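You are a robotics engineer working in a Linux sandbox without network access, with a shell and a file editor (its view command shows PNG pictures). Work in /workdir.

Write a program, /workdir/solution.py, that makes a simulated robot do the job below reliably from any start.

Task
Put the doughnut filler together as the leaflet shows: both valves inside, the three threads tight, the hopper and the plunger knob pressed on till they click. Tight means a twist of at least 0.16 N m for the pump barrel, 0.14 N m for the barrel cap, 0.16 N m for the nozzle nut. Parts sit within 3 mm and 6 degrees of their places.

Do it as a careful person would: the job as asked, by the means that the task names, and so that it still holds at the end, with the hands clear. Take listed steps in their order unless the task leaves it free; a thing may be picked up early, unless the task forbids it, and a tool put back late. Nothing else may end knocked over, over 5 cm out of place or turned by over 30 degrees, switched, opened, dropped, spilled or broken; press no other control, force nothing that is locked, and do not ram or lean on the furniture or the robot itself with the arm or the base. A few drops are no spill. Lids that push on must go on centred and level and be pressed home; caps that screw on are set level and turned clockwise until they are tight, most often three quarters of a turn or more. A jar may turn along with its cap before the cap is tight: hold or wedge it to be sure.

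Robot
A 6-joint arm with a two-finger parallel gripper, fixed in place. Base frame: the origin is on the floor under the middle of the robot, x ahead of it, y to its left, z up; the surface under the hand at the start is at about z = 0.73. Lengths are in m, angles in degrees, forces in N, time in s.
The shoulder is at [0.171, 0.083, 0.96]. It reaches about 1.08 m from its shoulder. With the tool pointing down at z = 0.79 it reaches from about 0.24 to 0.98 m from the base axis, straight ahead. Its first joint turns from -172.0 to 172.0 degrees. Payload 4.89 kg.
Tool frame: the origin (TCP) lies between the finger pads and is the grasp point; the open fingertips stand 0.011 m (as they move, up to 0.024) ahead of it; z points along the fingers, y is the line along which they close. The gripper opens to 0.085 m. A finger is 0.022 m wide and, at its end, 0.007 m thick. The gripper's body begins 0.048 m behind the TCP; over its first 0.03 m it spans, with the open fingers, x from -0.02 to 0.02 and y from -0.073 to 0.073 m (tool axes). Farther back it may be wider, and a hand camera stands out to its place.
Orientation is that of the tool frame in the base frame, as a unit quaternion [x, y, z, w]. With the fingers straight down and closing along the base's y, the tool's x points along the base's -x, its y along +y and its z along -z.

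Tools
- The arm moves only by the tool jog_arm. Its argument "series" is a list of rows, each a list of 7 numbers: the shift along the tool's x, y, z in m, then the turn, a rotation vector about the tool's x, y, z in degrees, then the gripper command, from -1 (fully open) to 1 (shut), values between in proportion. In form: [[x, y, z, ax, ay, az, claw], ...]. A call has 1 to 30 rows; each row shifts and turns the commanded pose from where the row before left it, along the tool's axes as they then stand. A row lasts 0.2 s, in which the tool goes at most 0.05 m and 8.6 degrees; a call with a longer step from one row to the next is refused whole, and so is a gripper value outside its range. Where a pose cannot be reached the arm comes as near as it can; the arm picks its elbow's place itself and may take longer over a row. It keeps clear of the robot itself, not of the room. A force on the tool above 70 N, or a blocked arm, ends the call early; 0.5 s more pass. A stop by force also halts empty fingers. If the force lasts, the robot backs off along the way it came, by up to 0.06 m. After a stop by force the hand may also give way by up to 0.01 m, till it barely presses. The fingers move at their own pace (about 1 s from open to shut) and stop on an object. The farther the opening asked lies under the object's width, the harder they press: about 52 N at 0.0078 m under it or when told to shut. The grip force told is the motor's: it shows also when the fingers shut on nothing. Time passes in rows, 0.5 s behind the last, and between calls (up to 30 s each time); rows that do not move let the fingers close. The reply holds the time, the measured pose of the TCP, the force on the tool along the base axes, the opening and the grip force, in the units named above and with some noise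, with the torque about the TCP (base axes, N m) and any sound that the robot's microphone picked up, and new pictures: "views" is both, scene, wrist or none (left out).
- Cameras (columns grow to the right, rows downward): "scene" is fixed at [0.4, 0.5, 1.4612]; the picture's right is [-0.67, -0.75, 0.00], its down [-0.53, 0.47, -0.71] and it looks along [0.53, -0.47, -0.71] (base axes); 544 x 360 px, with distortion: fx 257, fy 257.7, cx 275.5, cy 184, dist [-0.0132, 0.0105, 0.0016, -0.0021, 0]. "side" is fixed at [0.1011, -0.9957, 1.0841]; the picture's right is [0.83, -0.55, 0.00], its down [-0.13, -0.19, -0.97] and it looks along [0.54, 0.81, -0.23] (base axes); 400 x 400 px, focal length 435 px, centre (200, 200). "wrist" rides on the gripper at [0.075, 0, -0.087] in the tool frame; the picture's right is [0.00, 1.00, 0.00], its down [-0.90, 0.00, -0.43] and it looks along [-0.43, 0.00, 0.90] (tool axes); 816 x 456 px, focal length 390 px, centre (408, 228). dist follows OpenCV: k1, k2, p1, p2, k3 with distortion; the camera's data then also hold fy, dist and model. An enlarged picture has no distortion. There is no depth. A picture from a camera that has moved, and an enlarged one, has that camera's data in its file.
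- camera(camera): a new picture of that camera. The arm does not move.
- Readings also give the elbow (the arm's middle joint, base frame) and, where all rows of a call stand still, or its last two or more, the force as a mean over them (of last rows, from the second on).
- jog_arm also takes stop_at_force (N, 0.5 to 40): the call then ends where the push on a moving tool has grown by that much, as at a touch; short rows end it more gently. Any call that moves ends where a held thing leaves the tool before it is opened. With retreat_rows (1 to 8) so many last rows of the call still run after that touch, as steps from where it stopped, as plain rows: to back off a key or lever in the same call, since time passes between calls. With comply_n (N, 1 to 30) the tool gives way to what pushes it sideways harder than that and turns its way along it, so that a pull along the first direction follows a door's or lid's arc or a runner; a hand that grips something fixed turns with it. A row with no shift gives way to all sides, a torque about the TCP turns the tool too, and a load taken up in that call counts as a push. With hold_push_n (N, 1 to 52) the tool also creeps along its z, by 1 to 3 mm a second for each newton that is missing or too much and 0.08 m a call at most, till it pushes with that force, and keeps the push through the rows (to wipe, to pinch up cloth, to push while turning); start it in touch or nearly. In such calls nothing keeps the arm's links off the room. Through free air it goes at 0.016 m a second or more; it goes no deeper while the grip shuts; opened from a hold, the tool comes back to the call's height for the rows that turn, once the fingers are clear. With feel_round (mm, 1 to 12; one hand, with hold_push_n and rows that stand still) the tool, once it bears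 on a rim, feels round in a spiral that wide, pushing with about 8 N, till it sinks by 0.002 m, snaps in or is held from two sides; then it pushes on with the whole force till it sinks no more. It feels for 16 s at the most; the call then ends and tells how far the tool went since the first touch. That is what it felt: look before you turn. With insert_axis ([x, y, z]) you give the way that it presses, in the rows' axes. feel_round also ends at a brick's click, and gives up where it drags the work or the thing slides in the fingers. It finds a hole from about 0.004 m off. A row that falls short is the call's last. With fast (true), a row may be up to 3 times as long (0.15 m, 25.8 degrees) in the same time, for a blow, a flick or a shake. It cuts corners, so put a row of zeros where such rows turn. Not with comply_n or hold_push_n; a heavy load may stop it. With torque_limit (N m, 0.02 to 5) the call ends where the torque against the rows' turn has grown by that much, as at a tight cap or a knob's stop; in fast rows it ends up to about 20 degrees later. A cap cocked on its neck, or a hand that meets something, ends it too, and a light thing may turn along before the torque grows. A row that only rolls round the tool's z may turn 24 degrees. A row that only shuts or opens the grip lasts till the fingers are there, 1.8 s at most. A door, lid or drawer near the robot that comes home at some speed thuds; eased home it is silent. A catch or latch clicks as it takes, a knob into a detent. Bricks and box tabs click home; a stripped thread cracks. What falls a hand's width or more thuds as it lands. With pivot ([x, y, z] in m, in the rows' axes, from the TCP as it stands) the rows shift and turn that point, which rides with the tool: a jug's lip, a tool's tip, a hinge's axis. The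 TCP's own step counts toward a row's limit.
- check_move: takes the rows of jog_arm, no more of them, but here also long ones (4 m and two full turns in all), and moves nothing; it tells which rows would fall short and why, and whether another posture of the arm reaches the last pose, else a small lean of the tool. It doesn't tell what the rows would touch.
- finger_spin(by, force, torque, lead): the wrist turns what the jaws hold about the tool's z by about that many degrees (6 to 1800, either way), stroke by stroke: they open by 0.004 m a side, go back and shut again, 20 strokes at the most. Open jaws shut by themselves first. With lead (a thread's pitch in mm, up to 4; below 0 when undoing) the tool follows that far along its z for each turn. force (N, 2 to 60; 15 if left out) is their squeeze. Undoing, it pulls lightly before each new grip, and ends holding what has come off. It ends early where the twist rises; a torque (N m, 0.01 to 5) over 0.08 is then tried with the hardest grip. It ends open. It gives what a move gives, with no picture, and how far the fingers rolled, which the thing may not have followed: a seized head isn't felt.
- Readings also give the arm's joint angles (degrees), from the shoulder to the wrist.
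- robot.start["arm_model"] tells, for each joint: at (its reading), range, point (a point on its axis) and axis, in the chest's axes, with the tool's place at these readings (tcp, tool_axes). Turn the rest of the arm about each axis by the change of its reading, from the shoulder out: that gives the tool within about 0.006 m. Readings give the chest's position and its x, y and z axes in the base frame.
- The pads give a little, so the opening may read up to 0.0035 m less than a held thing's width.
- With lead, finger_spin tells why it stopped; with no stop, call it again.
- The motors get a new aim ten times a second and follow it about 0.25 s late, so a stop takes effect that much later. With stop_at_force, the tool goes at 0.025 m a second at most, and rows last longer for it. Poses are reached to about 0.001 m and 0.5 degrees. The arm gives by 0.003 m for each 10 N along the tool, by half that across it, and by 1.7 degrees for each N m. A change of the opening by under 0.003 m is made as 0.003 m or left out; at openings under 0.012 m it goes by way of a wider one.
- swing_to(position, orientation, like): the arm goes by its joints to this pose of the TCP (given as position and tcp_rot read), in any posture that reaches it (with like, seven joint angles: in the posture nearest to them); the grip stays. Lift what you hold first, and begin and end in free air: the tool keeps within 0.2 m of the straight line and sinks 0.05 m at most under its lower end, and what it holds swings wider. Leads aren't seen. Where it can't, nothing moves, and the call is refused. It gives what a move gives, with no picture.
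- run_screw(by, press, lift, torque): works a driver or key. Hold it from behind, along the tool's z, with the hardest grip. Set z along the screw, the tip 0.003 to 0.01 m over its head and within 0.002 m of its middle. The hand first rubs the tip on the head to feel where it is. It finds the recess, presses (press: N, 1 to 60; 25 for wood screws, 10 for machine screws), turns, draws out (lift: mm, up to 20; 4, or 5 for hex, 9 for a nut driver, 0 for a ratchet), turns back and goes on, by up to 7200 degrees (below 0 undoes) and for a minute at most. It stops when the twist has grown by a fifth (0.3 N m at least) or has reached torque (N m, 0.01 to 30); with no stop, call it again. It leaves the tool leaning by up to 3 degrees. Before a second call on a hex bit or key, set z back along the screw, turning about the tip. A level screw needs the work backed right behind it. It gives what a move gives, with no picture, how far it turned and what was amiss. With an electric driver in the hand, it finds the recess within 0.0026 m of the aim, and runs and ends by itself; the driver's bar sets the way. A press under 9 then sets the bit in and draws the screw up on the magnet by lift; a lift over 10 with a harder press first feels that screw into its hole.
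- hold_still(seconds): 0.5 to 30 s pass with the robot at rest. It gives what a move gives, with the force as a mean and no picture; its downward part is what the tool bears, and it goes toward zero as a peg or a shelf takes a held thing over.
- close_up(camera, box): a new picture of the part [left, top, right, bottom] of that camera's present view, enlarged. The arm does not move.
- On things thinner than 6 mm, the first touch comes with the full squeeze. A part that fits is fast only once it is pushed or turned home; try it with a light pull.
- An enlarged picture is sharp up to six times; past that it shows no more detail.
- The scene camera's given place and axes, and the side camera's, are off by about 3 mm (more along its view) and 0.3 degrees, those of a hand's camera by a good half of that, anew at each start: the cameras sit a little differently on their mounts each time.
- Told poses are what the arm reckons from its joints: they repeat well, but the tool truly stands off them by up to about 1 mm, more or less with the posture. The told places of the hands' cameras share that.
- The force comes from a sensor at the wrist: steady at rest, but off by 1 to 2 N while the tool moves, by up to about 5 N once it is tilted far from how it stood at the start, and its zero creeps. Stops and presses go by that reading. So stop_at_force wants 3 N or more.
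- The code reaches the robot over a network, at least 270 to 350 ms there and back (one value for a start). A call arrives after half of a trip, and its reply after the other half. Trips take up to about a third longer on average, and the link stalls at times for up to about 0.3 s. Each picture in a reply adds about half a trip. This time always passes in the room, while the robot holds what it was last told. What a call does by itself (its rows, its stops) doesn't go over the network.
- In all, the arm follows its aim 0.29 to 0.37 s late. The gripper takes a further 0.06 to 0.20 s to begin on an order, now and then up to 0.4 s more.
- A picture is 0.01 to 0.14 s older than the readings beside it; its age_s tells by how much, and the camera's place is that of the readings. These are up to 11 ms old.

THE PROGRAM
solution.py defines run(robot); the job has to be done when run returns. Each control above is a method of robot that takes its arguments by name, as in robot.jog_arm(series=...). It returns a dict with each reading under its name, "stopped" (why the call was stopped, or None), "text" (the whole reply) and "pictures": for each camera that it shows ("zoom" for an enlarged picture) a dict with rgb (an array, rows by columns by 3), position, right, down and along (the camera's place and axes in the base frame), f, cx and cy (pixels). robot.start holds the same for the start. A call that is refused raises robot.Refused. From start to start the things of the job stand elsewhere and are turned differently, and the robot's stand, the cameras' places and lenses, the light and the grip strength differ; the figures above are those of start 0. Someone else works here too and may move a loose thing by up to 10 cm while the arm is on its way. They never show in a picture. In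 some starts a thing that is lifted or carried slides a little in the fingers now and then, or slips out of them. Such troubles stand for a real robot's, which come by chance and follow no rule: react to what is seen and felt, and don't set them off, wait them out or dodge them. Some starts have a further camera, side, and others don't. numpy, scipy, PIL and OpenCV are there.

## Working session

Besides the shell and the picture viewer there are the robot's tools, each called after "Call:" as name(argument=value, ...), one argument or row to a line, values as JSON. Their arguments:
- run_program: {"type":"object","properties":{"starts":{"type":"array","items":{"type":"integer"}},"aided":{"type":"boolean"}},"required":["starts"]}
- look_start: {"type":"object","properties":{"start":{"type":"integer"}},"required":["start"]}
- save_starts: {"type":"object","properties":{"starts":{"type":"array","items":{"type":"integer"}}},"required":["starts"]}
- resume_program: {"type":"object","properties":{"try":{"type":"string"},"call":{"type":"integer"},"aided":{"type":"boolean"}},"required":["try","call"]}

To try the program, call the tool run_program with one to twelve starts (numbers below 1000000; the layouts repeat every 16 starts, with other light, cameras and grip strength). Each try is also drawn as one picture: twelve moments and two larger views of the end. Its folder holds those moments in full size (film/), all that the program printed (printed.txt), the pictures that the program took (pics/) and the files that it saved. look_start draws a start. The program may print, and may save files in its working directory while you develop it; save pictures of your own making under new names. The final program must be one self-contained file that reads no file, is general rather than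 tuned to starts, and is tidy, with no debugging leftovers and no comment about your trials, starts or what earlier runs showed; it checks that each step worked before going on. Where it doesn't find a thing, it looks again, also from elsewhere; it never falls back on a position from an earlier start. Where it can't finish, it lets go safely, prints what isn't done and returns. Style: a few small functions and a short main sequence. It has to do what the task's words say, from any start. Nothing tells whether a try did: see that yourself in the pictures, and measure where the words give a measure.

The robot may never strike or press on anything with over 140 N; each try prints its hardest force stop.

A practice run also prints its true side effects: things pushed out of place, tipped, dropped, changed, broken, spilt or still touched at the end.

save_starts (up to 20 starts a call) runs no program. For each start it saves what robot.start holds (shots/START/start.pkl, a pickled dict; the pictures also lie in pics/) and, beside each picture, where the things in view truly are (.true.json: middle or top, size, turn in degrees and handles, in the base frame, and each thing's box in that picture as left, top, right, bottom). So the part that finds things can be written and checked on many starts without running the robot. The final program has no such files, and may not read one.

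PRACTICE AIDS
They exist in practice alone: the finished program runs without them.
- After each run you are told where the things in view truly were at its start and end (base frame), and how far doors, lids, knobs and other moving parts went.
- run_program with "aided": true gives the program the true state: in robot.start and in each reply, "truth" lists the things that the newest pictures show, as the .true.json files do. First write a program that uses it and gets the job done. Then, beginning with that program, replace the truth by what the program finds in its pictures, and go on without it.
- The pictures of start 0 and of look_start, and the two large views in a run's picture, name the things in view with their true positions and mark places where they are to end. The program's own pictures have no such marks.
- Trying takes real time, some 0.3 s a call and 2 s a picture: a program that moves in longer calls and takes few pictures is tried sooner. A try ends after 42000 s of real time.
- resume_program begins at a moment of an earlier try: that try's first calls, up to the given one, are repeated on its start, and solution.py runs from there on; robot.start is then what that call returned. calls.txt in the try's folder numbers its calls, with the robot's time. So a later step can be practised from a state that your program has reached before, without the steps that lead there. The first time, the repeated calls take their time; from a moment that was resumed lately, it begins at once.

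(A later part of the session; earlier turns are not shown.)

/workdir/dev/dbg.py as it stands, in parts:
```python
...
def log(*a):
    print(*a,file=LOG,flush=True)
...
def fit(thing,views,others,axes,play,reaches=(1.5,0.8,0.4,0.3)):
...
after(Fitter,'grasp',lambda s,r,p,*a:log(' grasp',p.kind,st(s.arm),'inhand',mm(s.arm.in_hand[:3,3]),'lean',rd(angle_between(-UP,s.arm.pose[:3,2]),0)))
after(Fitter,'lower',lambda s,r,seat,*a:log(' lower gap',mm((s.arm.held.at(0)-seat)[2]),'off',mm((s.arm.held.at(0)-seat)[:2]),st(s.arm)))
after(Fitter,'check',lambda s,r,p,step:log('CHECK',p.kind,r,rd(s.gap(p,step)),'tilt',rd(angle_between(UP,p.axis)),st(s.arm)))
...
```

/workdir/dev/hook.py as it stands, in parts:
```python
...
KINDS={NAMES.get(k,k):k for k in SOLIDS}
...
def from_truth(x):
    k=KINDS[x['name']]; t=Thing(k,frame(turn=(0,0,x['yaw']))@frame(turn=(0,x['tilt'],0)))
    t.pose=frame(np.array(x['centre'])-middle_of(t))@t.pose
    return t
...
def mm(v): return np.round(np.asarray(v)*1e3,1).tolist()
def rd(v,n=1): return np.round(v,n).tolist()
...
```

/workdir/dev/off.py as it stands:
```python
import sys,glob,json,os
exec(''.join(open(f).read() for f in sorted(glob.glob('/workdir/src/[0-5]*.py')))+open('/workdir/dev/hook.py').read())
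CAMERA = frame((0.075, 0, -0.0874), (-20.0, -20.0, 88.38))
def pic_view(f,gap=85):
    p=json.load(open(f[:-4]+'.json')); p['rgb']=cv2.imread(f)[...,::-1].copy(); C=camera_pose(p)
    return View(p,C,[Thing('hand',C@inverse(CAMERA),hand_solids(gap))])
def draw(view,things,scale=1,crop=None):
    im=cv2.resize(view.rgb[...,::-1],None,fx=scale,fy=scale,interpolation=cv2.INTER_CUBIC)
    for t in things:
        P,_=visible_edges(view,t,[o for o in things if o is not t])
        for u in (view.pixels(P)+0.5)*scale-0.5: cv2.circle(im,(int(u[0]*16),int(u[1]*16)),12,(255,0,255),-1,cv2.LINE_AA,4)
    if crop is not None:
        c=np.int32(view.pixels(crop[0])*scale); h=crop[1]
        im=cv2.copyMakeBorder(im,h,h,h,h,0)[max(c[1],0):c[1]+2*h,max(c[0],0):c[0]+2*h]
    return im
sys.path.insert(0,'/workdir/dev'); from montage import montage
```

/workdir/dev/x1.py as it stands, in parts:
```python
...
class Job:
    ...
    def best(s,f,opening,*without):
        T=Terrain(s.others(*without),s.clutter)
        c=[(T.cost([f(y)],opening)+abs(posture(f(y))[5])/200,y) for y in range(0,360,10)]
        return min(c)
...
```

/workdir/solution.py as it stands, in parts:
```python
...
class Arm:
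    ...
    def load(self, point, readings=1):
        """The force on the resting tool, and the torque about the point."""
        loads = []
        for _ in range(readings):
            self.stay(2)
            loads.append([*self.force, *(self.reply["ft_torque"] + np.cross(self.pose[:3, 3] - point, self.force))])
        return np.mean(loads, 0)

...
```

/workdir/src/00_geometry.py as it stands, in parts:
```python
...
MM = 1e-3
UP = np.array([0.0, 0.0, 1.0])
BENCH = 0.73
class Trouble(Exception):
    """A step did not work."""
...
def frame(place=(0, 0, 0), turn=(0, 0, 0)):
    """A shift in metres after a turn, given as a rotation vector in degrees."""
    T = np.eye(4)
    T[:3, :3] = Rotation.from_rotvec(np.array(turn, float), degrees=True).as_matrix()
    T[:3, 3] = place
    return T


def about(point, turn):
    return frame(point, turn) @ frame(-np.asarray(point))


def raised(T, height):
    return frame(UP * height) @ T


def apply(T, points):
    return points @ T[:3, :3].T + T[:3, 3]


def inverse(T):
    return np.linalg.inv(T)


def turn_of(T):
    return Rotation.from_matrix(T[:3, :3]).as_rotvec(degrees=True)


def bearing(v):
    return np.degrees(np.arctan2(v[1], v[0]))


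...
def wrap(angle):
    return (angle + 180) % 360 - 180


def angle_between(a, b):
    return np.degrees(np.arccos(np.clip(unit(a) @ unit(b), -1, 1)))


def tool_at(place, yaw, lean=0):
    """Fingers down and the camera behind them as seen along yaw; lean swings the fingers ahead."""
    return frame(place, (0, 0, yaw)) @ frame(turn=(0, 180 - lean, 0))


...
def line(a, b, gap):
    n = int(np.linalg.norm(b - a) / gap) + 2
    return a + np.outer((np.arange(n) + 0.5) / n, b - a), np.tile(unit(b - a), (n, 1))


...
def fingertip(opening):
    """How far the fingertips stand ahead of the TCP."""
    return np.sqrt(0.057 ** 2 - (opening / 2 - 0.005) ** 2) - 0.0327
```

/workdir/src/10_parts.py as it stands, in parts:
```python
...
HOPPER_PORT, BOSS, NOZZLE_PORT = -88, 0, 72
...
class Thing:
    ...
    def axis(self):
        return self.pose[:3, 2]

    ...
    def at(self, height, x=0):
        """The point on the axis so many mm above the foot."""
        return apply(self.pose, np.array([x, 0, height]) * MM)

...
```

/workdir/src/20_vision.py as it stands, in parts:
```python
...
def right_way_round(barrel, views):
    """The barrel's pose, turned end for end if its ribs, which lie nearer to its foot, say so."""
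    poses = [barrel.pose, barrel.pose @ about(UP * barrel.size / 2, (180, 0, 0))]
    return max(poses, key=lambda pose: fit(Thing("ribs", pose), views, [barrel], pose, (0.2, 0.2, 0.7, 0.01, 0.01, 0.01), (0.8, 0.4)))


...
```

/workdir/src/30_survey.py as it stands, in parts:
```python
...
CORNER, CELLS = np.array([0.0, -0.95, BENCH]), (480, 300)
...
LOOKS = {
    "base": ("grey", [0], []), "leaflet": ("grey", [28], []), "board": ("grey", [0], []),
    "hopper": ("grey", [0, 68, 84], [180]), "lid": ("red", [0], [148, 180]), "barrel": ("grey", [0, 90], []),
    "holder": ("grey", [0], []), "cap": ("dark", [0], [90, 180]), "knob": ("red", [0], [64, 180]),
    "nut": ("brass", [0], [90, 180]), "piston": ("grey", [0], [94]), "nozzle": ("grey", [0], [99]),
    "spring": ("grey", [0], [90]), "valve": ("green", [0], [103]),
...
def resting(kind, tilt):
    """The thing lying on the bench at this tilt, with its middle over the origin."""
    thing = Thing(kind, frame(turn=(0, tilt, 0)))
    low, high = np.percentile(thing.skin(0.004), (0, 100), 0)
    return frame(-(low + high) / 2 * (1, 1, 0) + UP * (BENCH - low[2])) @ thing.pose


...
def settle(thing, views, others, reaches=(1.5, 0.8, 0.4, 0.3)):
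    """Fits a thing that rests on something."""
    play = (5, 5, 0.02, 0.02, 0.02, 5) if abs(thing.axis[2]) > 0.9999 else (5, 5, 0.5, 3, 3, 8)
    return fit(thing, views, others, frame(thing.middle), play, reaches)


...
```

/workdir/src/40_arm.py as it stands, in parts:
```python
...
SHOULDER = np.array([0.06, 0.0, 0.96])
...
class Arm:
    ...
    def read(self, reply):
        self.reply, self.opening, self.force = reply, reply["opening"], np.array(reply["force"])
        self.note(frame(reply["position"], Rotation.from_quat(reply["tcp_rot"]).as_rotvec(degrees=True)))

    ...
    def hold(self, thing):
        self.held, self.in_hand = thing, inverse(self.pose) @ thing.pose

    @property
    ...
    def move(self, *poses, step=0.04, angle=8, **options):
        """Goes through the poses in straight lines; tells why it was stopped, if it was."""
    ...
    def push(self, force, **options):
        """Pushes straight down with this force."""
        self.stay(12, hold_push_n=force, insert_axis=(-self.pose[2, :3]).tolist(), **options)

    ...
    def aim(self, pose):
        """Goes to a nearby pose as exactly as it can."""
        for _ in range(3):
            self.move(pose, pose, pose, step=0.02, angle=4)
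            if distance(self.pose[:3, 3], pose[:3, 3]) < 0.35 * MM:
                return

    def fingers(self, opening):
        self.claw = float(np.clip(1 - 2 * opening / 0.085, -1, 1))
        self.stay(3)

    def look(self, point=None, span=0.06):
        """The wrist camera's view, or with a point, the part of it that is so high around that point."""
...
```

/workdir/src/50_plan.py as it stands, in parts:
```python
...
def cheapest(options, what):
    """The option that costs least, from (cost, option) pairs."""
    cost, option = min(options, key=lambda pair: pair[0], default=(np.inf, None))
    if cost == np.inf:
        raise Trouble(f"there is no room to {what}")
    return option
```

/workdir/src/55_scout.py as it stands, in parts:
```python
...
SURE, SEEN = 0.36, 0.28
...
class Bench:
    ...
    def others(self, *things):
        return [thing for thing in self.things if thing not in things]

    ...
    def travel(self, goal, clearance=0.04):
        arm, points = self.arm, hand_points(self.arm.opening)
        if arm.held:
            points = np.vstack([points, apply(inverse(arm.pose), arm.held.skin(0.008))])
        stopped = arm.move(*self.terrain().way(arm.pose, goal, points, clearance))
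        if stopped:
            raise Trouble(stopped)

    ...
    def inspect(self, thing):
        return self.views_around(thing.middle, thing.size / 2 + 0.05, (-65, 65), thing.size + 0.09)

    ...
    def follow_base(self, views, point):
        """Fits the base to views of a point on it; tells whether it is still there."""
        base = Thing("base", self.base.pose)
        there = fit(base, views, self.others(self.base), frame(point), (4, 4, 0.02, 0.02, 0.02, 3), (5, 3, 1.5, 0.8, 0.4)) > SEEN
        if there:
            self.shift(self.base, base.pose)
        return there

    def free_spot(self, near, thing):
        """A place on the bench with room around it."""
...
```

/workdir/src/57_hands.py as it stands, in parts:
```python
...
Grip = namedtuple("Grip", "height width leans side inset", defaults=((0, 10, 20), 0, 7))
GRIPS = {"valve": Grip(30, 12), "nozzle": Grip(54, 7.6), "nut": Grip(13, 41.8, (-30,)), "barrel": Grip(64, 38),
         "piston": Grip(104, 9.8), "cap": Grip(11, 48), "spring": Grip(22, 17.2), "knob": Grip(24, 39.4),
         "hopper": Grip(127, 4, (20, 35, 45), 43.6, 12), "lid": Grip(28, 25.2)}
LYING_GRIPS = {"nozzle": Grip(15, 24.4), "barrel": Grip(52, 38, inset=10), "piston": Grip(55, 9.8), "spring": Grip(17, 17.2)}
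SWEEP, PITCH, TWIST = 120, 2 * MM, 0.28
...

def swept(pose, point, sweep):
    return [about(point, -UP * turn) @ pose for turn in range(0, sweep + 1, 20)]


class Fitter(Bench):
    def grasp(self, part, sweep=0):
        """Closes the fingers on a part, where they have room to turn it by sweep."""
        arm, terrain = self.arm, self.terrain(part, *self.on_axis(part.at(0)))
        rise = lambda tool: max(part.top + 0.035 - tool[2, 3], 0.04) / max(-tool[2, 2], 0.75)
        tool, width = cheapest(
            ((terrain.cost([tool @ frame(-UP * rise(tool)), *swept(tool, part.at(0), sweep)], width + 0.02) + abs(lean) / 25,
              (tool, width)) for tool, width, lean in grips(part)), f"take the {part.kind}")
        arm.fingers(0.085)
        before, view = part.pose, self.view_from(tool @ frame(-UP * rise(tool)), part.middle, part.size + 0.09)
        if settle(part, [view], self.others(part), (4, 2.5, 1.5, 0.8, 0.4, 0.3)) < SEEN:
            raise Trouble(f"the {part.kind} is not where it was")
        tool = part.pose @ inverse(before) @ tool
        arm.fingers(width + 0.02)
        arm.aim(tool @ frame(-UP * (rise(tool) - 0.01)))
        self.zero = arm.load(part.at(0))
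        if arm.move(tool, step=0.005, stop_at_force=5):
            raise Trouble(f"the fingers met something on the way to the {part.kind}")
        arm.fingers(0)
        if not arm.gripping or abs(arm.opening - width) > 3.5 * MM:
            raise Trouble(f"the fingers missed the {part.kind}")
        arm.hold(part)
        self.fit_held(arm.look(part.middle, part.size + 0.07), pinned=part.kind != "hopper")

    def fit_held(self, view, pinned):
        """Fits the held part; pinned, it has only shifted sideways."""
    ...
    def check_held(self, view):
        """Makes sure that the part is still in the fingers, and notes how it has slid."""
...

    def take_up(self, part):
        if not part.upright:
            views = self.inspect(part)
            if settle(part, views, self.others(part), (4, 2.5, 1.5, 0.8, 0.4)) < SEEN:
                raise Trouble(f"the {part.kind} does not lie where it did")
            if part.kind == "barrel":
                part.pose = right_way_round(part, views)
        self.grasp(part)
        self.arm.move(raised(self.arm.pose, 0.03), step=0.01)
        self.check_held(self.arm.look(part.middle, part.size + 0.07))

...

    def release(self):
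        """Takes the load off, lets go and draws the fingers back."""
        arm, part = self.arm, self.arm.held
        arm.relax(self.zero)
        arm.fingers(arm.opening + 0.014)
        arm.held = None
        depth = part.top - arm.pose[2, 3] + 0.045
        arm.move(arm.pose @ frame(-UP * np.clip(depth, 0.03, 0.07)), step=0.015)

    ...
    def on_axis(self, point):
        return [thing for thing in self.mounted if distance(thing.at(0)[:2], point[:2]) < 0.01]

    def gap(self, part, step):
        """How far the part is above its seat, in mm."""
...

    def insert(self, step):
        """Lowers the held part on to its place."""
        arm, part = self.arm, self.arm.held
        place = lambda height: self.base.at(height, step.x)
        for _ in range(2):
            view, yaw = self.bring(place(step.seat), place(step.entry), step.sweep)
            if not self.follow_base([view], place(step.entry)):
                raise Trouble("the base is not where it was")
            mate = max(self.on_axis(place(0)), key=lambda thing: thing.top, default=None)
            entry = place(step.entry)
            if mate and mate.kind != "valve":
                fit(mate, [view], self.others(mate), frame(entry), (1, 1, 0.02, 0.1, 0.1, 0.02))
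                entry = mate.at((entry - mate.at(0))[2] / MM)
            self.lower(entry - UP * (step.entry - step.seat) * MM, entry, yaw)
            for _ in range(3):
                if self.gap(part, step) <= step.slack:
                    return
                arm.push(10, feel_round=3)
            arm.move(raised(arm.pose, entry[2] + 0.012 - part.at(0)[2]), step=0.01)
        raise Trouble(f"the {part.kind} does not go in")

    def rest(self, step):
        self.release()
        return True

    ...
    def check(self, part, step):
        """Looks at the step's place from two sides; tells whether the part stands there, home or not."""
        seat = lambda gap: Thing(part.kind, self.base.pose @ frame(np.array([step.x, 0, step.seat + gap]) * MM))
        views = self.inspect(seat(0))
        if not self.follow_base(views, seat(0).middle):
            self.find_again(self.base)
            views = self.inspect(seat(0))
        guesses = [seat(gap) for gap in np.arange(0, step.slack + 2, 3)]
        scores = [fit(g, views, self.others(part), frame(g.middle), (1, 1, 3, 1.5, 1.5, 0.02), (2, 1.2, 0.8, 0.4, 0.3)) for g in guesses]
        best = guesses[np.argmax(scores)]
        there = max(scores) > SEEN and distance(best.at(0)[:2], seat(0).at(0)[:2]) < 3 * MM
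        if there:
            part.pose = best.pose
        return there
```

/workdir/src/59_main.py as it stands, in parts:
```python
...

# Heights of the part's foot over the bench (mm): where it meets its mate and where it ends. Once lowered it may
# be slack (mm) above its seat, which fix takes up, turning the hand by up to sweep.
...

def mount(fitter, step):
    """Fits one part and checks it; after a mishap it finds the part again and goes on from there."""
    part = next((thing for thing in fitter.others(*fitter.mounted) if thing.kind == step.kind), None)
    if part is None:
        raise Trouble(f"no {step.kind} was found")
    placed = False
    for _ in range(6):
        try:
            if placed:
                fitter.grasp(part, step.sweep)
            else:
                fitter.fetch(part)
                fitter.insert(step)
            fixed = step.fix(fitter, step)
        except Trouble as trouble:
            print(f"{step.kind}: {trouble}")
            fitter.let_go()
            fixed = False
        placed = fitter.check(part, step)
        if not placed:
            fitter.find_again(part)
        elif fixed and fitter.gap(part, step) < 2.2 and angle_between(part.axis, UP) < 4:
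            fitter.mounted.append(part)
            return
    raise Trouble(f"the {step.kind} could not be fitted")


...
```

```bash
cd /workdir && grep -v "turn 30" runs/017_start16/log.txt | sed -n 15,175p | cut -c1-210
```

```text
  find valve 0.5 ([778.2, 30.0, 748.0], 0.0) 18
STOCK mount [1.3, -0.3, 0.0] [-0.11, -0.12, -0.01]
STATE 0 time 129.1
   fit#1 valve grasp 0.7 moved [0.1, -0.4, 0.0] 0.0 tilt 0.0 z 0.0
   fit#2 valve grasp 0.63 moved [-0.0, 0.3, -0.0] 0.0 tilt 0.0 z 0.1
 grasp valve t170 z47.0 F[0.4, 1.1, 0.5] w12.0/48 inhand [0.7, -0.3, 46.9] lean 0.0
   fit#3 valve check_held 0.64 moved [0.0, 0.0, -0.0] 0.0 tilt 0.0 z 30.2
   fit#4 valve check_held 0.64 moved [0.0, -0.0, -0.0] 0.0 tilt 0.1 z 81.3
   fit#4 base insert 0.65 moved [0.6, 0.4, -0.0] 0.0 tilt 0.0 z 0.0
    ~ t188 z89.7 F[0.4, 0.0, -2.5] w12.0/47 stopped in row 13: F
 lower gap 1.8 off [0.3, -0.0] t188 z89.7 F[0.4, 0.0, -2.5] w12.0/47
 push 15  t191 z87.9 F[0.0, 2.5, 14.3] w12.0/48 foot 41.0 mean force: [-0.3, 2.37, 13.46]
   fit#4 base check 0.72 moved [-0.4, -0.2, 0.0] 0.0 tilt 0.0 z 0.0
   fit#5 valve check 0.7 moved [0.5, -0.1, 0.6] 0.1 tilt 0.2 z 41.6
   fit#6 valve check 0.7 moved [0.6, -0.1, -2.3] 0.1 tilt 0.1 z 41.7
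   fit#7 valve check 0.7 moved [0.5, -0.1, -5.4] 0.1 tilt 0.1 z 41.6
CHECK valve True 0.6 tilt 0.2 t216 z127.2 F[-0.8, 0.1, -0.8] w85.1/0
STATE 1 time 215.6
   fit#8 valve grasp 0.65 moved [0.1, -0.5, 0.0] 0.0 tilt 0.0 z 0.0
   fit#9 valve grasp 0.56 moved [-0.1, -0.0, -0.0] 0.0 tilt 0.1 z 0.2
 grasp valve t237 z47.1 F[-0.6, 0.6, -0.3] w12.0/48 inhand [0.2, 0.3, 46.9] lean 0.0
   fit#10 valve check_held 0.63 moved [0.1, -0.1, -0.0] 0.0 tilt 0.1 z 29.8
   fit#11 valve check_held 0.61 moved [0.1, 0.1, -0.0] 0.0 tilt 0.2 z 76.5
   fit#11 base insert 0.75 moved [0.2, -0.0, 0.0] 0.0 tilt 0.0 z 0.0
    ~ t255 z93.5 F[-0.9, 0.8, -1.8] w12.0/48 stopped in row 9: F
 lower gap 5.5 off [0.5, 0.2] t255 z93.5 F[-0.9, 0.8, -1.8] w12.0/48
 push 15  t258 z89.5 F[-4.3, 2.7, 14.5] w12.0/47 foot 42.6 mean force: [-3.76, 2.53, 12.94]
 push 25  t262 z88.1 F[-7.4, 4.3, 25.4] w12.0/48 foot 41.2 mean force: [-6.53, 4.19, 23.75]
   fit#11 base check 0.73 moved [-0.3, -0.2, -0.0] 0.0 tilt 0.0 z -0.0
   fit#12 valve check 0.64 moved [0.7, -0.2, 0.6] 0.7 tilt 0.6 z 41.6
   fit#13 valve check 0.64 moved [0.7, -0.2, -2.4] 0.7 tilt 0.6 z 41.6
   fit#14 valve check 0.63 moved [0.8, -0.1, -5.3] 0.7 tilt 0.6 z 41.7
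CHECK valve True 0.6 tilt 0.6 t286 z127.2 F[-0.7, 0.2, -0.8] w85.1/0
STATE 2 time 286.1
   fit#15 nozzle grasp 0.65 moved [-0.1, 0.0, -0.0] 0.0 tilt 0.0 z 0.0
   fit#16 nozzle grasp 0.62 moved [0.1, 0.4, 0.0] 0.0 tilt 0.2 z -0.0
 grasp nozzle t310 z70.8 F[-0.2, 0.2, 0.2] w7.6/48 inhand [0.6, -0.2, 70.8] lean 0.0
   fit#17 nozzle check_held 0.64 moved [0.1, 0.0, -0.0] 0.0 tilt 0.1 z 30.3
   fit#18 nozzle check_held 0.61 moved [-0.0, 0.1, -0.0] 0.0 tilt 0.1 z 98.1
   fit#18 base insert 0.73 moved [-0.1, -0.0, -0.0] 0.0 tilt 0.0 z -0.0
    ~ t329 z125.8 F[-0.5, 0.3, 0.0] w7.6/48 stopped in row 17: F
 lower gap -0.0 off [0.3, 0.1] t329 z125.8 F[-0.5, 0.3, 0.0] w7.6/48
   fit#18 base check 0.66 moved [-0.1, 0.0, -0.0] 0.0 tilt 0.0 z -0.0
   fit#19 nozzle check 0.63 moved [0.3, -0.3, 0.3] 0.2 tilt 0.2 z 55.3
   fit#20 nozzle check 0.63 moved [0.3, -0.3, -2.6] 0.2 tilt 0.2 z 55.4
CHECK nozzle True 0.4 tilt 0.2 t348 z188.3 F[0.1, -0.3, -0.1] w84.8/0
STATE 3 time 347.6
   fit#21 nut grasp 0.83 moved [-0.6, -0.8, 0.0] 0.0 tilt 0.0 z 0.0
   fit#22 nut grasp 0.81 moved [0.9, 0.7, 0.0] 0.0 tilt 0.1 z -0.1
 grasp nut t372 z27.7 F[-1.2, -0.5, 0.1] w41.7/46 inhand [-5.9, 0.0, 28.7] lean 30.0
   fit#23 nut check_held 0.82 moved [-0.0, 0.1, 0.0] 0.0 tilt 0.1 z 29.5
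   fit#24 nut check_held 0.83 moved [-0.1, -0.1, 0.0] 0.0 tilt 0.2 z 158.8
   fit#24 base insert 0.66 moved [0.1, 0.2, -0.0] 0.0 tilt 0.0 z -0.0
   fit#25 nozzle insert 0.52 moved [0.1, -0.3, -0.0] 0.1 tilt 0.2 z 55.4
    ~ t405 z77.6 F[0.2, 0.4, 0.2] w41.2/44 stopped in row 19: F
 lower gap 3.8 off [0.1, 0.3] t405 z77.6 F[0.2, 0.4, 0.2] w41.2/44
    ~ t637 z75.0 F[0.8, -0.8, 0.8] w40.3/47 stopped in row 10: the torque grew by the amount asked; the commanded pose is now the measured one
    turn 0.7 yaw 0.7 z75.0 F[-0.8, -0.6, 9.4] T[-0.02, 0.07, 0.25]
    turn 0.7 yaw 0.2 z75.0 F[-0.9, -0.8, 9.4] T[0.0, 0.06, 0.31]
    turn 0.7 yaw -0.8 z74.9 F[-0.9, -1.0, 10.0] T[-0.03, 0.04, 0.31]
    turn 0.7 yaw -1.4 z74.8 F[1.4, -1.0, 9.8] T[-0.05, 0.18, 0.26]
    turn 0.7 yaw -2.0 z74.8 F[-2.6, 1.1, 10.8] T[-0.1, -0.07, 0.24]
    turn 0.7 yaw -3.0 z75.0 F[-1.3, 0.6, 7.9] T[-0.13, 0.01, 0.29]
 tighten True
   fit#25 base check 0.69 moved [0.0, -0.2, -0.0] 0.0 tilt 0.0 z -0.0
   fit#26 nut check 0.74 moved [0.3, 0.3, 1.0] 1.1 tilt 1.2 z 47.0
   fit#27 nut check 0.74 moved [0.3, 0.3, -2.0] 1.1 tilt 1.2 z 47.0
   fit#28 nut check 0.73 moved [0.3, 0.3, -5.0] 1.1 tilt 1.2 z 47.0
CHECK nut True 1.0 tilt 1.2 t698 z121.9 F[-0.1, -0.1, -0.1] w85.1/0
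STATE 4 time 697.7
   fit#29 barrel take_up 0.53 moved [-0.2, 0.2, -0.4] 0.0 tilt 90.0 z 19.2
   fit#30 ribs right_way_round 0.23 moved [-0.2, -0.1, -0.0] 0.0 tilt 90.0 z 19.2
   fit#31 ribs right_way_round 0.07 moved [-0.0, 0.0, -0.0] 0.0 tilt 90.0 z 19.2
   fit#32 barrel grasp 0.64 moved [-0.0, -0.2, -0.3] 0.5 tilt 90.5 z 19.0
   fit#33 barrel grasp 0.6 moved [0.3, 0.2, 0.0] 0.0 tilt 90.5 z 18.3
 grasp barrel t746 z25.3 F[-1.9, -1.7, -2.0] w38.1/47 inhand [34.2, 0.4, 52.2] lean 50.0
   fit#34 barrel check_held 0.63 moved [0.2, 0.2, 0.0] 0.0 tilt 90.8 z 48.7
   fit#35 barrel check_held 0.59 moved [-0.2, 0.2, 0.0] 0.0 tilt 0.2 z 20.8
    ~ t766 z61.8 F[-0.2, -1.7, -3.0] w38.1/48 stopped in row 6: F
 lower gap -0.3 off [0.0, 0.6] t766 z61.8 F[-0.2, -1.7, -3.0] w38.1/48
   fit#36 barrel fetch 0.57 moved [0.2, -0.3, -0.0] 0.0 tilt 0.0 z -0.0
   fit#37 barrel grasp 0.59 moved [-0.0, -0.3, -0.0] 0.0 tilt 0.0 z -0.0
   fit#38 barrel grasp 0.63 moved [-0.4, 0.7, -0.0] 0.0 tilt 0.1 z -0.1
 grasp barrel t802 z78.9 F[0.5, -0.6, -0.8] w38.1/46 inhand [1.5, -0.3, 79.0] lean 0.0
   fit#39 barrel check_held 0.68 moved [-0.0, 0.0, -0.0] 0.0 tilt 0.2 z 30.3
   fit#40 barrel check_held 0.73 moved [0.1, 0.0, -0.0] 0.0 tilt 0.2 z 68.6
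   fit#40 base insert 0.67 moved [0.3, 0.1, -0.0] 0.0 tilt 0.0 z -0.0
    ~ t820 z123.4 F[0.0, 0.4, -4.1] w38.1/46 stopped in row 7: F
 lower gap 4.4 off [0.1, 0.1] t820 z123.4 F[0.0, 0.4, -4.1] w38.1/46
    ~ t1045 z118.7 F[-0.2, 0.3, -0.4] w38.1/48 stopped in row 6: the torque grew by the amount asked; the commanded pose is now the measured one
    turn 0.7 yaw 14.8 z118.8 F[-1.9, 1.3, 9.6] T[-0.07, -0.04, 0.2]
    turn 0.7 yaw 14.1 z118.8 F[-2.2, 1.3, 9.3] T[-0.05, -0.15, 0.23]
    turn 0.7 yaw 13.3 z118.8 F[-1.6, -1.3, 8.7] T[0.13, -0.09, 0.22]
    turn 0.7 yaw 12.7 z118.7 F[-2.1, -1.6, 8.7] T[0.2, -0.19, 0.25]
    turn 0.7 yaw 12.1 z118.7 F[-1.5, -1.0, 8.8] T[0.08, -0.1, 0.25]
    turn 0.7 yaw 11.0 z118.7 F[-1.4, -1.4, 8.9] T[0.18, -0.03, 0.26]
    turn 0.7 yaw 10.6 z118.7 F[-1.7, 0.9, 9.0] T[0.06, -0.06, 0.25]
    turn 0.7 yaw 9.8 z118.7 F[-1.4, -2.1, 9.0] T[0.34, -0.06, 0.26]
    turn 0.7 yaw 9.2 z118.7 F[-1.5, -1.5, 9.1] T[0.2, -0.08, 0.27]
    turn 0.7 yaw 8.3 z118.7 F[-1.8, 1.6, 9.3] T[-0.15, -0.1, 0.28]
    turn 0.7 yaw 7.8 z118.7 F[-1.5, -1.0, 9.0] T[0.11, -0.05, 0.28]
    turn 0.7 yaw 7.3 z118.7 F[-1.5, -1.5, 9.2] T[0.24, -0.06, 0.28]
    turn 0.7 yaw 6.3 z118.7 F[-2.0, 2.0, 9.5] T[-0.12, -0.1, 0.29]
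    turn 0.7 yaw 5.8 z118.7 F[-2.6, 0.8, 10.1] T[0.11, -0.23, 0.29]
    turn 0.7 yaw 4.9 z118.7 F[-2.0, 1.0, 8.6] T[0.08, -0.13, 0.3]
 tighten True
   fit#40 base check 0.63 moved [-0.2, 0.3, -0.0] 0.0 tilt 0.0 z -0.0
   fit#41 barrel check 0.65 moved [0.1, -0.7, -0.1] 0.3 tilt 0.3 z 39.8
   fit#42 barrel check 0.65 moved [0.1, -0.7, -3.1] 0.3 tilt 0.3 z 39.9
   fit#43 barrel check 0.65 moved [0.1, -0.7, -6.1] 0.3 tilt 0.3 z 39.9
CHECK barrel True -0.1 tilt 0.3 t1139 z180.1 F[-0.2, 0.3, -0.3] w85.1/0
STATE 5 time 1139.1
   fit#44 piston grasp 0.73 moved [0.3, -0.6, -0.0] 0.0 tilt 0.0 z 4.0
   fit#45 piston grasp 0.69 moved [-0.3, 0.4, -0.0] 0.0 tilt 0.0 z 4.2
 grasp piston t1161 z125.4 F[0.3, -0.6, -0.8] w10.1/48 inhand [0.7, -0.9, 121.2] lean 1.0
   fit#46 piston check_held 0.66 moved [-0.2, 0.2, 0.0] 0.0 tilt 0.1 z 34.2
   fit#47 piston check_held 0.7 moved [-0.0, 0.1, 0.0] 0.0 tilt 0.3 z 135.2
   fit#47 base insert 0.66 moved [-0.3, -0.4, -0.0] 0.0 tilt 0.0 z -0.0
   fit#48 barrel insert 0.71 moved [0.5, 0.1, -0.0] 0.1 tilt 0.2 z 39.9
    ~ t1178 z233.7 F[-0.3, 0.1, -1.2] w10.1/48 stopped in row 6: F
 lower gap 62.5 off [-0.1, -0.1] t1178 z233.7 F[-0.3, 0.1, -1.2] w10.1/48
 push 10 feel t1195 z223.6 F[1.3, 0.7, 5.3] w10.1/48 foot 102.4 mean force: [-0.43, -0.04, 5.8] | the tool went since the first touch: [0.0005, -0.0008, -0.0089]
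 push 10 feel t1212 z215.4 F[1.3, -1.3, 3.7] w10.1/48 foot 94.2 mean force: [-0.2, 0.2, 5.75] | the tool went since the first touch: [-0.0019, 0.0012, -0.0081]
 push 10 feel t1229 z207.2 F[0.0, 1.6, 7.7] w10.1/48 foot 86.0 mean force: [-0.17, 0.21, 5.85] | the tool went since the first touch: [0.0011, -0.0013, -0.0083]
   fit#49 piston check_held 0.57 moved [0.3, 0.3, 0.0] 0.0 tilt 0.3 z 130.7
   fit#49 base insert 0.66 moved [-0.1, 0.0, -0.0] 0.0 tilt 0.0 z -0.0
   fit#50 barrel insert 0.72 moved [0.3, 0.3, -0.0] 0.1 tilt 0.2 z 39.9
    ~ t1243 z230.7 F[-0.2, -0.5, -3.0] w10.1/47 stopped in row 7: F
 lower gap 59.5 off [0.4, 0.0] t1243 z230.7 F[-0.2, -0.5, -3.0] w10.1/47
 push 10 feel t1260 z220.3 F[-2.8, -0.7, 5.2] w10.1/48 foot 99.1 mean force: [-0.98, -1.05, 5.79] | the tool went since the first touch: [0.001, 0.0009, -0.0093]
 push 10 feel t1277 z212.9 F[-1.6, 0.4, 5.2] w10.1/47 foot 91.7 mean force: [-1.68, -1.8, 6.02] | the tool went since the first touch: [-0.0022, -0.0002, -0.0075]
 push 10 feel t1295 z205.6 F[0.9, -2.3, 3.7] w10.1/48 foot 84.4 mean force: [-0.97, -0.82, 5.98] | the tool went since the first touch: [-0.0011, -0.0002, -0.0073]
  !! insert the piston does not go in
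   fit#51 piston check_held 0.51 moved [0.6, -0.5, -0.0] 0.0 tilt 0.0 z 19.4
   fit#52 piston check_held 0.74 moved [1.7, -0.5, 6.4] 1.9 tilt 1.9 z 25.8
    ~ t1309 z116.8 F[0.2, -0.4, -1.2] w10.1/48 stopped in row 6: F
 lower gap 2.0 off [0.2, -0.3] t1309 z116.8 F[0.2, -0.4, -1.2] w10.1/48
   fit#52 base check 0.67 moved [0.5, 0.2, -0.0] 0.0 tilt 0.0 z -0.0
   fit#53 piston check 0.19 moved [0.7, 3.2, -0.2] 1.6 tilt 1.6 z 49.8
   fit#54 piston check 0.18 moved [0.8, 3.4, -2.5] 1.9 tilt 1.9 z 50.5
CHECK piston False -50.0 tilt 0.0 t1330 z215.0 F[-0.2, -0.7, -0.6] w85.1/0
  find piston 0.71 ([705.1, -122.6, 787.5], 0.0) 4
  find piston 0.69 ([704.9, -122.7, 787.5], 0.0) 3
   fit#55 piston grasp 0.71 moved [-0.0, 0.5, 0.0] 0.0 tilt 0.0 z 0.0
   fit#56 piston grasp 0.65 moved [-0.2, -0.1, 0.0] 0.0 tilt 0.1 z -0.1
 grasp piston t1407 z121.2 F[1.1, 0.1, -1.1] w10.1/48 inhand [-0.9, -0.6, 121.3] lean 0.0
   fit#57 piston check_held 0.68 moved [0.0, 0.0, 0.0] 0.0 tilt 0.1 z 29.8
   fit#58 piston check_held 0.68 moved [-0.1, 0.1, 0.0] 0.0 tilt 0.2 z 134.7
   fit#58 base insert 0.65 moved [-0.5, -0.2, -0.0] 0.0 tilt 0.0 z -0.0
   fit#59 barrel insert 0.73 moved [-0.0, 0.1, -0.0] 0.0 tilt 0.2 z 39.8
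    ~ t1423 z232.5 F[0.3, 0.4, -2.4] w10.1/48 stopped in row 7: F
 lower gap 61.2 off [0.5, -0.4] t1423 z232.5 F[0.3, 0.4, -2.4] w10.1/48
 push 10 feel t1441 z223.2 F[2.9, -1.0, 4.3] w10.1/48 foot 101.9 mean force: [0.14, -0.04, 5.96] | the tool went since the first touch: [-0.0013, 0.0003, -0.0091]
 push 10 feel t1458 z216.6 F[0.7, 1.4, 5.7] w10.1/48 foot 95.3 mean force: [0.76, 0.38, 6.07] | the tool went since the first touch: [0.0007, -0.0004, -0.0067]
 push 10 feel t1475 z208.7 F[0.6, 0.4, 5.5] w10.1/48 foot 87.4 mean force: [0.92, 0.84, 5.93] | the tool went since the first touch: [0.0002, -0.0016, -0.0077]
   fit#60 piston check_held 0.58 moved [0.3, 0.4, 0.0] 0.0 tilt 0.5 z 133.9
   fit#61 piston check_held 0.69 moved [-0.2, 1.2, 2.1] 0.9 tilt 1.3 z 136.1
   fit#61 base insert 0.65 moved [0.1, -0.1, -0.0] 0.0 tilt 0.0 z -0.0
   fit#62 barrel insert 0.71 moved [0.0, 0.0, 0.0] 0.0 tilt 0.1 z 39.8
    ~ t1485 z231.8 F[0.5, -0.2, -0.9] w10.1/48 stopped in row 6: F
 lower gap 62.7 off [-0.1, -0.2] t1485 z231.8 F[0.5, -0.2, -0.9] w10.1/48
```

```bash
cd /workdir && ls -l --time-style=full-iso solution.py runs/017_*/log.txt runs/017_*/state0.pkl runs/017_*/film.png runs/016_start2/film.png runs/017_*/pics/000* 2>/dev/null| awk '{print $6,$7,$9}'; grep -h "ribs" runs/017_*/log.txt | cut -c1-50 | head -30 | awk '{printf "%s ", $4}'; echo; grep -h -E "STATE" runs/017_*/log.txt | tr '\n' ' '; python - <<'E'
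import json,glob
for s in range(16):
    seen={}
    for f in sorted(glob.glob(f'shots/{s}/pics/*.true.json')):
        T=json.load(open(f))
        T=T if isinstance(T,list) else T.get('things',T)
        for x in T: seen[(x['name'],tuple(x['centre']))]=x
    print(s,len(seen),[(x['centre'],x['yaw'],x['tilt']) for (n,_),x in seen.items() if n=='hopper'],sorted({n for n,_ in seen}-{'valve','hopper','piston','filler base','return spring','filling nozzle','hopper lid','pump barrel','barrel cap','plunger knob','nozzle nut'}))
E
```

```text
1970-01-01 00:00:00.000000000 runs/016_start2/film.png
1970-01-01 00:00:00.000000000 runs/017_start16/film.png
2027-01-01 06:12:25.688787751 runs/017_start16/log.txt
1970-01-01 00:00:00.000000000 runs/017_start16/pics/000_scene.json
1970-01-01 00:00:00.000000000 runs/017_start16/pics/000_scene.png
1970-01-01 00:00:00.000000000 runs/017_start16/pics/000_side.json
1970-01-01 00:00:00.000000000 runs/017_start16/pics/000_side.png
1970-01-01 00:00:00.000000000 runs/017_start16/pics/000_wrist.json
1970-01-01 00:00:00.000000000 runs/017_start16/pics/000_wrist.png
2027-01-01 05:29:00.280209474 runs/017_start16/state0.pkl
1970-01-01 00:00:00.000000000 runs/017_start2/film.png
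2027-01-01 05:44:22.584716761 runs/017_start2/log.txt
1970-01-01 00:00:00.000000000 runs/017_start2/pics/000_scene.json
1970-01-01 00:00:00.000000000 runs/017_start2/pics/000_scene.png
1970-01-01 00:00:00.000000000 runs/017_start2/pics/000_side.json
1970-01-01 00:00:00.000000000 runs/017_start2/pics/000_side.png
1970-01-01 00:00:00.000000000 runs/017_start2/pics/000_wrist.json
1970-01-01 00:00:00.000000000 runs/017_start2/pics/000_wrist.png
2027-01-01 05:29:37.681048355 runs/017_start2/state0.pkl
1970-01-01 00:00:00.000000000 runs/017_start21/film.png
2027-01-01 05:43:31.380714601 runs/017_start21/log.txt
1970-01-01 00:00:00.000000000 runs/017_start21/pics/000_scene.json
1970-01-01 00:00:00.000000000 runs/017_start21/pics/000_scene.png
1970-01-01 00:00:00.000000000 runs/017_start21/pics/000_side.json
1970-01-01 00:00:00.000000000 runs/017_start21/pics/000_side.png
1970-01-01 00:00:00.000000000 runs/017_start21/pics/000_wrist.json
1970-01-01 00:00:00.000000000 runs/017_start21/pics/000_wrist.png
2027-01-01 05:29:01.276097937 runs/017_start21/state0.pkl
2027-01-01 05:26:48.894350070 solution.py
0.23 0.07 0.34 0.12 0.34 0.11 0.32 0.11 0.36 0.12 0.33 0.1 0.33 0.12 0.37 0.05 0.34 0.06 0.34 0.07 0.4 0.07 0.4 0.05 0.37 0.06 
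STATE 0 time 129.1 STATE 1 time 215.6 STATE 2 time 286.1 STATE 3 time 347.6 STATE 4 time 697.7 STATE 5 time 1139.1 STATE 0 time 184.7 STATE 1 time 263.6 STATE 2 time 337.5 STATE 3 time 399.5 STATE 4 time 760.4 STATE 0 time 128.5 STATE 1 time 216.6 STATE 2 time 284.1 STATE 3 time 344.9 STATE 4 time 698.6 0 12 [([0.666, 0.129, 0.776], 142.0, 82)] []
1 15 [([0.678, 0.148, 0.776], -160.0, 90)] ['order ticket', 'piston holder', 'ticket holder']
2 13 [([0.648, -0.006, 0.802], -86.0, 0)] ['piston holder']
3 14 [([0.636, 0.154, 0.802], -82.0, 0)] ['draining board', 'leaflet']
4 12 [([0.79, 0.513, 0.775], 166.0, 84)] []
5 15 [([0.704, -0.168, 0.77], -2.0, 68)] ['draining board', 'leaflet', 'piston holder']
6 12 [([0.882, 0.573, 0.77], -78.0, 68)] []
7 13 [([0.672, 0.38, 0.802], -101.0, 0)] ['draining board']
8 14 [([0.653, -0.068, 0.802], -95.0, 0)] ['draining board', 'mini chocolate doughnut']
9 16 [([0.614, 0.076, 0.775], -147.0, 84)] ['order ticket', 'piston holder', 'sealed chocolate doughnut', 'ticket holder']
10 13 [([0.437, -0.071, 0.77], -12.0, 68)] ['draining board']
11 14 [([0.406, -0.11, 0.77], 160.0, 68)] ['order ticket', 'ticket holder']
12 15 [([0.731, 0.217, 0.77], 124.0, 68)] ['draining board', 'leaflet', 'piston holder']
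13 13 [([0.389, -0.203, 0.77], 78.0, 68)] ['draining board']
14 13 [([0.72, 0.071, 0.802], -114.0, 0)] ['draining board']
15 12 [([0.611, 0.488, 0.775], 15.0, 80)] []
```

```bash
cd /workdir
python - <<'E'
def sub(f,a,b):
    s=open(f).read(); assert s.count(a)==1,(f,a,s.count(a)); open(f,'w').write(s.replace(a,b))
def between(f,a,b,new):
    s=open(f).read(); i=s.index(a); j=s.index(b,i); open(f,'w').write(s[:i]+new+s[j:])
f='src/40_arm.py'
sub(f,'''        self.held, self.in_hand = thing, inverse(self.pose) @ thing.pose
''','''        """Notes that the thing rides with the tool, its y axis put along the fingers' closing line."""
        in_hand = inverse(self.pose) @ thing.pose
        self.held, self.in_hand = thing, in_hand @ frame(turn=UP * (bearing(in_hand[1, :2]) - 90))

    def holding(self, pose):
        """The tool's pose at which the held thing has this pose."""
        return pose @ inverse(self.in_hand)
''')
f='src/57_hands.py'
between(f,'LYING_GRIPS =','def swept(','''LYING_GRIPS = {**GRIPS, "nozzle": Grip(15, 24.4), "barrel": Grip(52, 38, inset=10), "piston": Grip(55, 9.8),
               "spring": Grip(17, 17.2), "hopper": Grip(20, 38.4, inset=10)}
SWEEP, PITCH, TWIST = 120, 2 * MM, 0.28


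def grips(part):
    """Ways to take a part: a cost, the tool's pose, the width between the pads, and whether it can be fitted like that."""
    ways = [(GRIPS[part.kind], lean, True) for lean in GRIPS[part.kind].leans if part.upright or part.kind == "hopper"]
    if not part.upright:
        leans = (40, 50, -55) * (part.kind != "hopper") + (75, -75, 90, -90, 110, -110, 130)
        ways += [(LYING_GRIPS[part.kind], lean, False) for lean in leans]
    for grip, lean, ready in ways:
        tip = fingertip(grip.width * MM)
        for side in {grip.side, -grip.side}:
            for spin in range(0, 360, 10) if abs(part.axis[2]) > 0.97 else [bearing(-lean * part.pose[2, :2])]:
                tool = part.pose @ tool_at(UP * grip.height * MM, spin, lean) @ frame((0, side * MM, grip.inset * MM - tip))
                lowest = apply(tool, np.array([(-0.011, 0, tip), (0.011, 0, tip)]))[:, 2].min()
                cost = min(abs(lean), 60) / 25 + (2 + angle_between(tool[:3, 2], -UP) / 20) * (abs(lean) > 60)
                yield cost, raised(tool, max(0, BENCH + 3 * MM - lowest)), grip.width * MM, ready


def rests(kind, spot):
    """Ways for a part to rest at a spot, with their costs: best upright, else with its top toward the robot."""
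    for tilt in sum(LOOKS[kind][1:], []):
        for spin in (0, 180) if tilt % 180 else (0,):
            pose = frame(spot - UP * BENCH) @ resting(kind, tilt) @ frame(turn=UP * spin)
            for yaw in range(0, 360, 10):
                yield tilt / 5 + bool(tilt) * abs(wrap(yaw - bearing(SHOULDER - spot))) / 40, about(spot, UP * yaw) @ pose


''')
between(f,'    def grasp(','        arm.fingers(0.085)','''    def grasp(self, part, sweep=0):
        """Closes the fingers on a part, where they have room to turn it by sweep; tells if it can be fitted like that."""
        arm, terrain = self.arm, self.terrain(part, *self.on_axis(part.at(0)))
        rise = lambda tool: max(part.top + 0.035 - tool[2, 3], 0.04) / max(-tool[2, 2], 0.75)
        tool, width, ready = cheapest(
            ((cost + terrain.cost([tool @ frame(-UP * rise(tool)), *swept(tool, part.at(0), sweep)], width + 0.02), (tool, width, ready))
             for cost, tool, width, ready in grips(part)), f"take the {part.kind}")
''')
sub(f,'''pinned=part.kind != "hopper")
''','''pinned=part.kind != "hopper")
        return ready
''')
between(f,'    def take_up(','    def release(','''    def look_over(self, part):
        views = self.inspect(part)
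        if settle(part, views, self.others(part), (4, 2.5, 1.5, 0.8, 0.4)) < SEEN:
            raise Trouble(f"the {part.kind} is not where it was")
        if part.kind == "barrel" and not part.upright:
            part.pose = right_way_round(part, views)

    def fetch(self, part):
        """Takes up a part so that it can be fitted; one that lies is first turned round or stood up."""
        for attempt in range(4):
            if attempt or not part.upright:
                self.look_over(part)
            ready = self.grasp(part)
            self.arm.move(raised(self.arm.pose, 0.03), step=0.01)
            self.check_held(self.arm.look(part.middle, part.size + 0.07))
            if ready:
                return
            self.set_down()
        raise Trouble(f"the {part.kind} cannot be stood up")

    def bring(self, seats, depth, sweep=0):
        """Brings the held part over that one of the (cost, pose) seats, depth under their entry, that suits the hand best."""
        arm, part, terrain = self.arm, self.arm.held, self.terrain(*self.on_axis(seats[0][1][:3, 3]))
        poses = lambda seat: [raised(arm.holding(seat), depth + 0.02), *swept(raised(arm.holding(seat), 0.004), seat[:3, 3], sweep)]
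        seat = cheapest(((cost + terrain.cost(poses(seat), arm.opening + 0.014), seat) for cost, seat in seats), f"set the {part.kind} down")
        self.travel(poses(seat)[0], 0.018)
        view = arm.look((part.middle + seat[:3, 3] + UP * depth) / 2, part.size + 0.09)
        self.check_held(view)
        return seat, view

    def lower(self, seat, depth, force):
        """Lowers the held part toward the seat till it bears."""
        arm = self.arm
        arm.aim(raised(arm.holding(seat), depth + 0.004))
        self.zero = arm.load(seat[:3, 3])
        arm.move(raised(arm.pose, -depth - 0.012), step=0.002, stop_at_force=force)

    def set_down(self):
        part = self.arm.held
        seat = self.bring(list(rests(part.kind, self.free_spot(part.middle, part))), 0.004)[0]
        self.lower(seat, 0.004, 5)
        self.release()
        part.pose = seat

''')
between(f,'    def insert(','    def rest(','''    def insert(self, step):
        """Lowers the held part on to its place."""
        arm, part, depth = self.arm, self.arm.held, (step.entry - step.seat) * MM
        place = lambda height: self.base.at(height, step.x)
        for _ in range(2):
            seat, view = self.bring([(0, frame(place(step.seat), UP * yaw)) for yaw in range(0, 360, 10)], depth, step.sweep)
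            if not self.follow_base([view], place(step.entry)):
                raise Trouble("the base is not where it was")
            entry = place(step.entry)
            mate = max(self.on_axis(entry), key=lambda thing: thing.top, default=None)
            if mate and mate.kind != "valve":
                fit(mate, [view], self.others(mate), frame(entry), (1, 1, 0.02, 0.1, 0.1, 0.02))
                entry = mate.at((entry - mate.at(0))[2] / MM)
            self.lower(frame(entry - UP * depth, turn_of(seat)), depth, step.force)
            for _ in range(3):
                if self.gap(part, step) <= step.slack:
                    return
                arm.push(step.force + 4, feel_round=3)
            if self.gap(part, step) <= step.slack:
                return
            arm.move(raised(arm.pose, entry[2] + 0.012 - part.at(0)[2]), step=0.01)
        raise Trouble(f"the {part.kind} does not go in")

''')
sub(f,'for gap in np.arange(0, step.slack + 2, 3)]','for gap in np.arange(0, step.slack + 2, 5)]')
f='src/59_main.py'
between(f,'# Heights of','def mount(','''# Heights of the part's foot over the bench (mm): where it meets its mate and where it ends. Lowered with force (N),
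# it may still be slack (mm) above its seat. That is taken up by fix, which turns the hand by up to sweep.
Step = namedtuple("Step", "kind x entry seat force slack fix sweep", defaults=[0])
STEPS = [
    Step("valve", HOPPER_PORT, 61, 41, 6, 6.5, Fitter.press),
    Step("valve", NOZZLE_PORT, 55, 41, 6, 6.5, Fitter.press),
    Step("nozzle", NOZZLE_PORT, 78, 55, 6, 2.5, Fitter.rest),
    Step("nut", NOZZLE_PORT, 139, 46, 6, 7, Fitter.screw, SWEEP + 20),
    Step("barrel", BOSS, 50, 40, 6, 7, Fitter.screw, SWEEP + 20),
    Step("piston", BOSS, 115, 50, 20, 60, Fitter.press),
    Step("cap", BOSS, 165, 103, 6, 7, Fitter.screw, SWEEP + 20),
    Step("spring", BOSS, 165, 119, 4, 2.5, Fitter.rest),
    Step("knob", BOSS, 165, 153, 6, 10, Fitter.snap),
    Step("hopper", HOPPER_PORT, 61, 49, 6, 9.5, Fitter.snap_by_rim),
    Step("lid", HOPPER_PORT, 180, 173.5, 6, 5, Fitter.press),
]


''')
sub('dev/dbg.py',"lambda s,r,seat,*a:log(' lower gap',mm((s.arm.held.at(0)-seat)[2]),'off',mm((s.arm.held.at(0)-seat)[:2])","lambda s,r,seat,*a:log(' lower gap',mm((s.arm.held.at(0)-seat[:3,3])[2]),'off',mm((s.arm.held.at(0)-seat[:3,3])[:2]),'tilt',rd(angle_between(UP,seat[:3,2]),0)")
E
cat > dev/t_plan.py <<'E'
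exec(open('/workdir/dev/off.py').read())
class FakeArm(Arm):
    def __init__(s): s.held=None; s.opening=0.085; s.pose=tool_at((0.4,0,1.1),0)
def layout(s):
    seen={}
    for f in sorted(glob.glob(f'shots/{s}/pics/*.true.json')):
        T=json.load(open(f)); T=T if isinstance(T,list) else T.get('things',T)
        for x in T:
            if x['name'] in KINDS and x['name'] not in('leaflet','draining board'): seen[(x['name'],tuple(x['centre']))]=x
    things=[from_truth(x) for x in seen.values()]
    for f in glob.glob('tmp/known*.pkl'):
        if int(f[9:11])%16==s:
            K=pickle.load(open(f,'rb')); things+=[Thing(k,p) for k,p in K if k in('leaflet','board')]; break
    return things
if __name__=='__main__':
  for s in map(int,sys.argv[1:]):
    f=Fitter.__new__(Fitter); f.arm=FakeArm(); f.things=layout(s); f.mounted=[]; f.clutter=np.zeros(CELLS,np.float32)
    f.surface=np.zeros(CELLS,np.float32); f.surface[60:400,80:240]=1
    f.base=[t for t in f.things if t.kind=='base'][0]; out=[]
    for step in STEPS:
        part=next(t for t in f.others(*f.mounted) if t.kind==step.kind); txt=step.kind[:4]
        try:
            for _ in range(4):
                terrain=f.terrain(part); rise=lambda tool: max(part.top + 0.035 - tool[2, 3], 0.04) / max(-tool[2, 2], 0.75)
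                c,tool,width,ready=cheapest(((k:=cost+terrain.cost([tool@frame(-UP*rise(tool)),tool],width+0.02),(k,tool,width,ready)) for cost,tool,width,ready in grips(part)),'take')
                f.arm.pose=tool; f.arm.hold(part); f.arm.opening=width; lean=angle_between(-part.axis,tool[:3,2])
                seats=[(0,frame(f.base.at(step.seat,step.x),UP*y)) for y in range(0,360,10)] if ready else list(rests(part.kind,f.free_spot(part.middle,part)))
                depth=(step.entry-step.seat)*MM if ready else 0.004; sweep=step.sweep*ready
                terrain=f.terrain(*f.on_axis(seats[0][1][:3,3])); arm=f.arm
                poses = lambda seat: [raised(arm.holding(seat), depth + 0.02), *swept(raised(arm.holding(seat), 0.004), seat[:3, 3], sweep)]
                c2,seat=cheapest(((k:=cost + terrain.cost(poses(seat), arm.opening + 0.014), (k,seat)) for cost, seat in seats),'set')
                part.pose=seat; arm.held=None
                if lean>1 or c>1 or c2>1: txt+=f' L{lean:.0f}/{c:.1f}>T{angle_between(UP,part.axis):.0f}/{c2:.1f}'
                if ready: break
            else: txt+=' ***LOOP'
        except Trouble as e: txt+=' ***'+str(e)[-4:]; f.arm.held=None; part.pose=frame(f.base.at(step.seat,step.x))
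        f.mounted.append(part)
        if len(txt)>4: out.append(txt)
    print(s,' | '.join(out),flush=True)
E
python -c "
import pickle;K=pickle.load(open('tmp/known48.pkl','rb'));print(type(K),K[0] if isinstance(K,list) else K.keys())" 2>&1 | tail -3
```

```text
         7.26979235e-01],
       [ 0.00000000e+00,  0.00000000e+00,  0.00000000e+00,
         1.00000000e+00]]))
```

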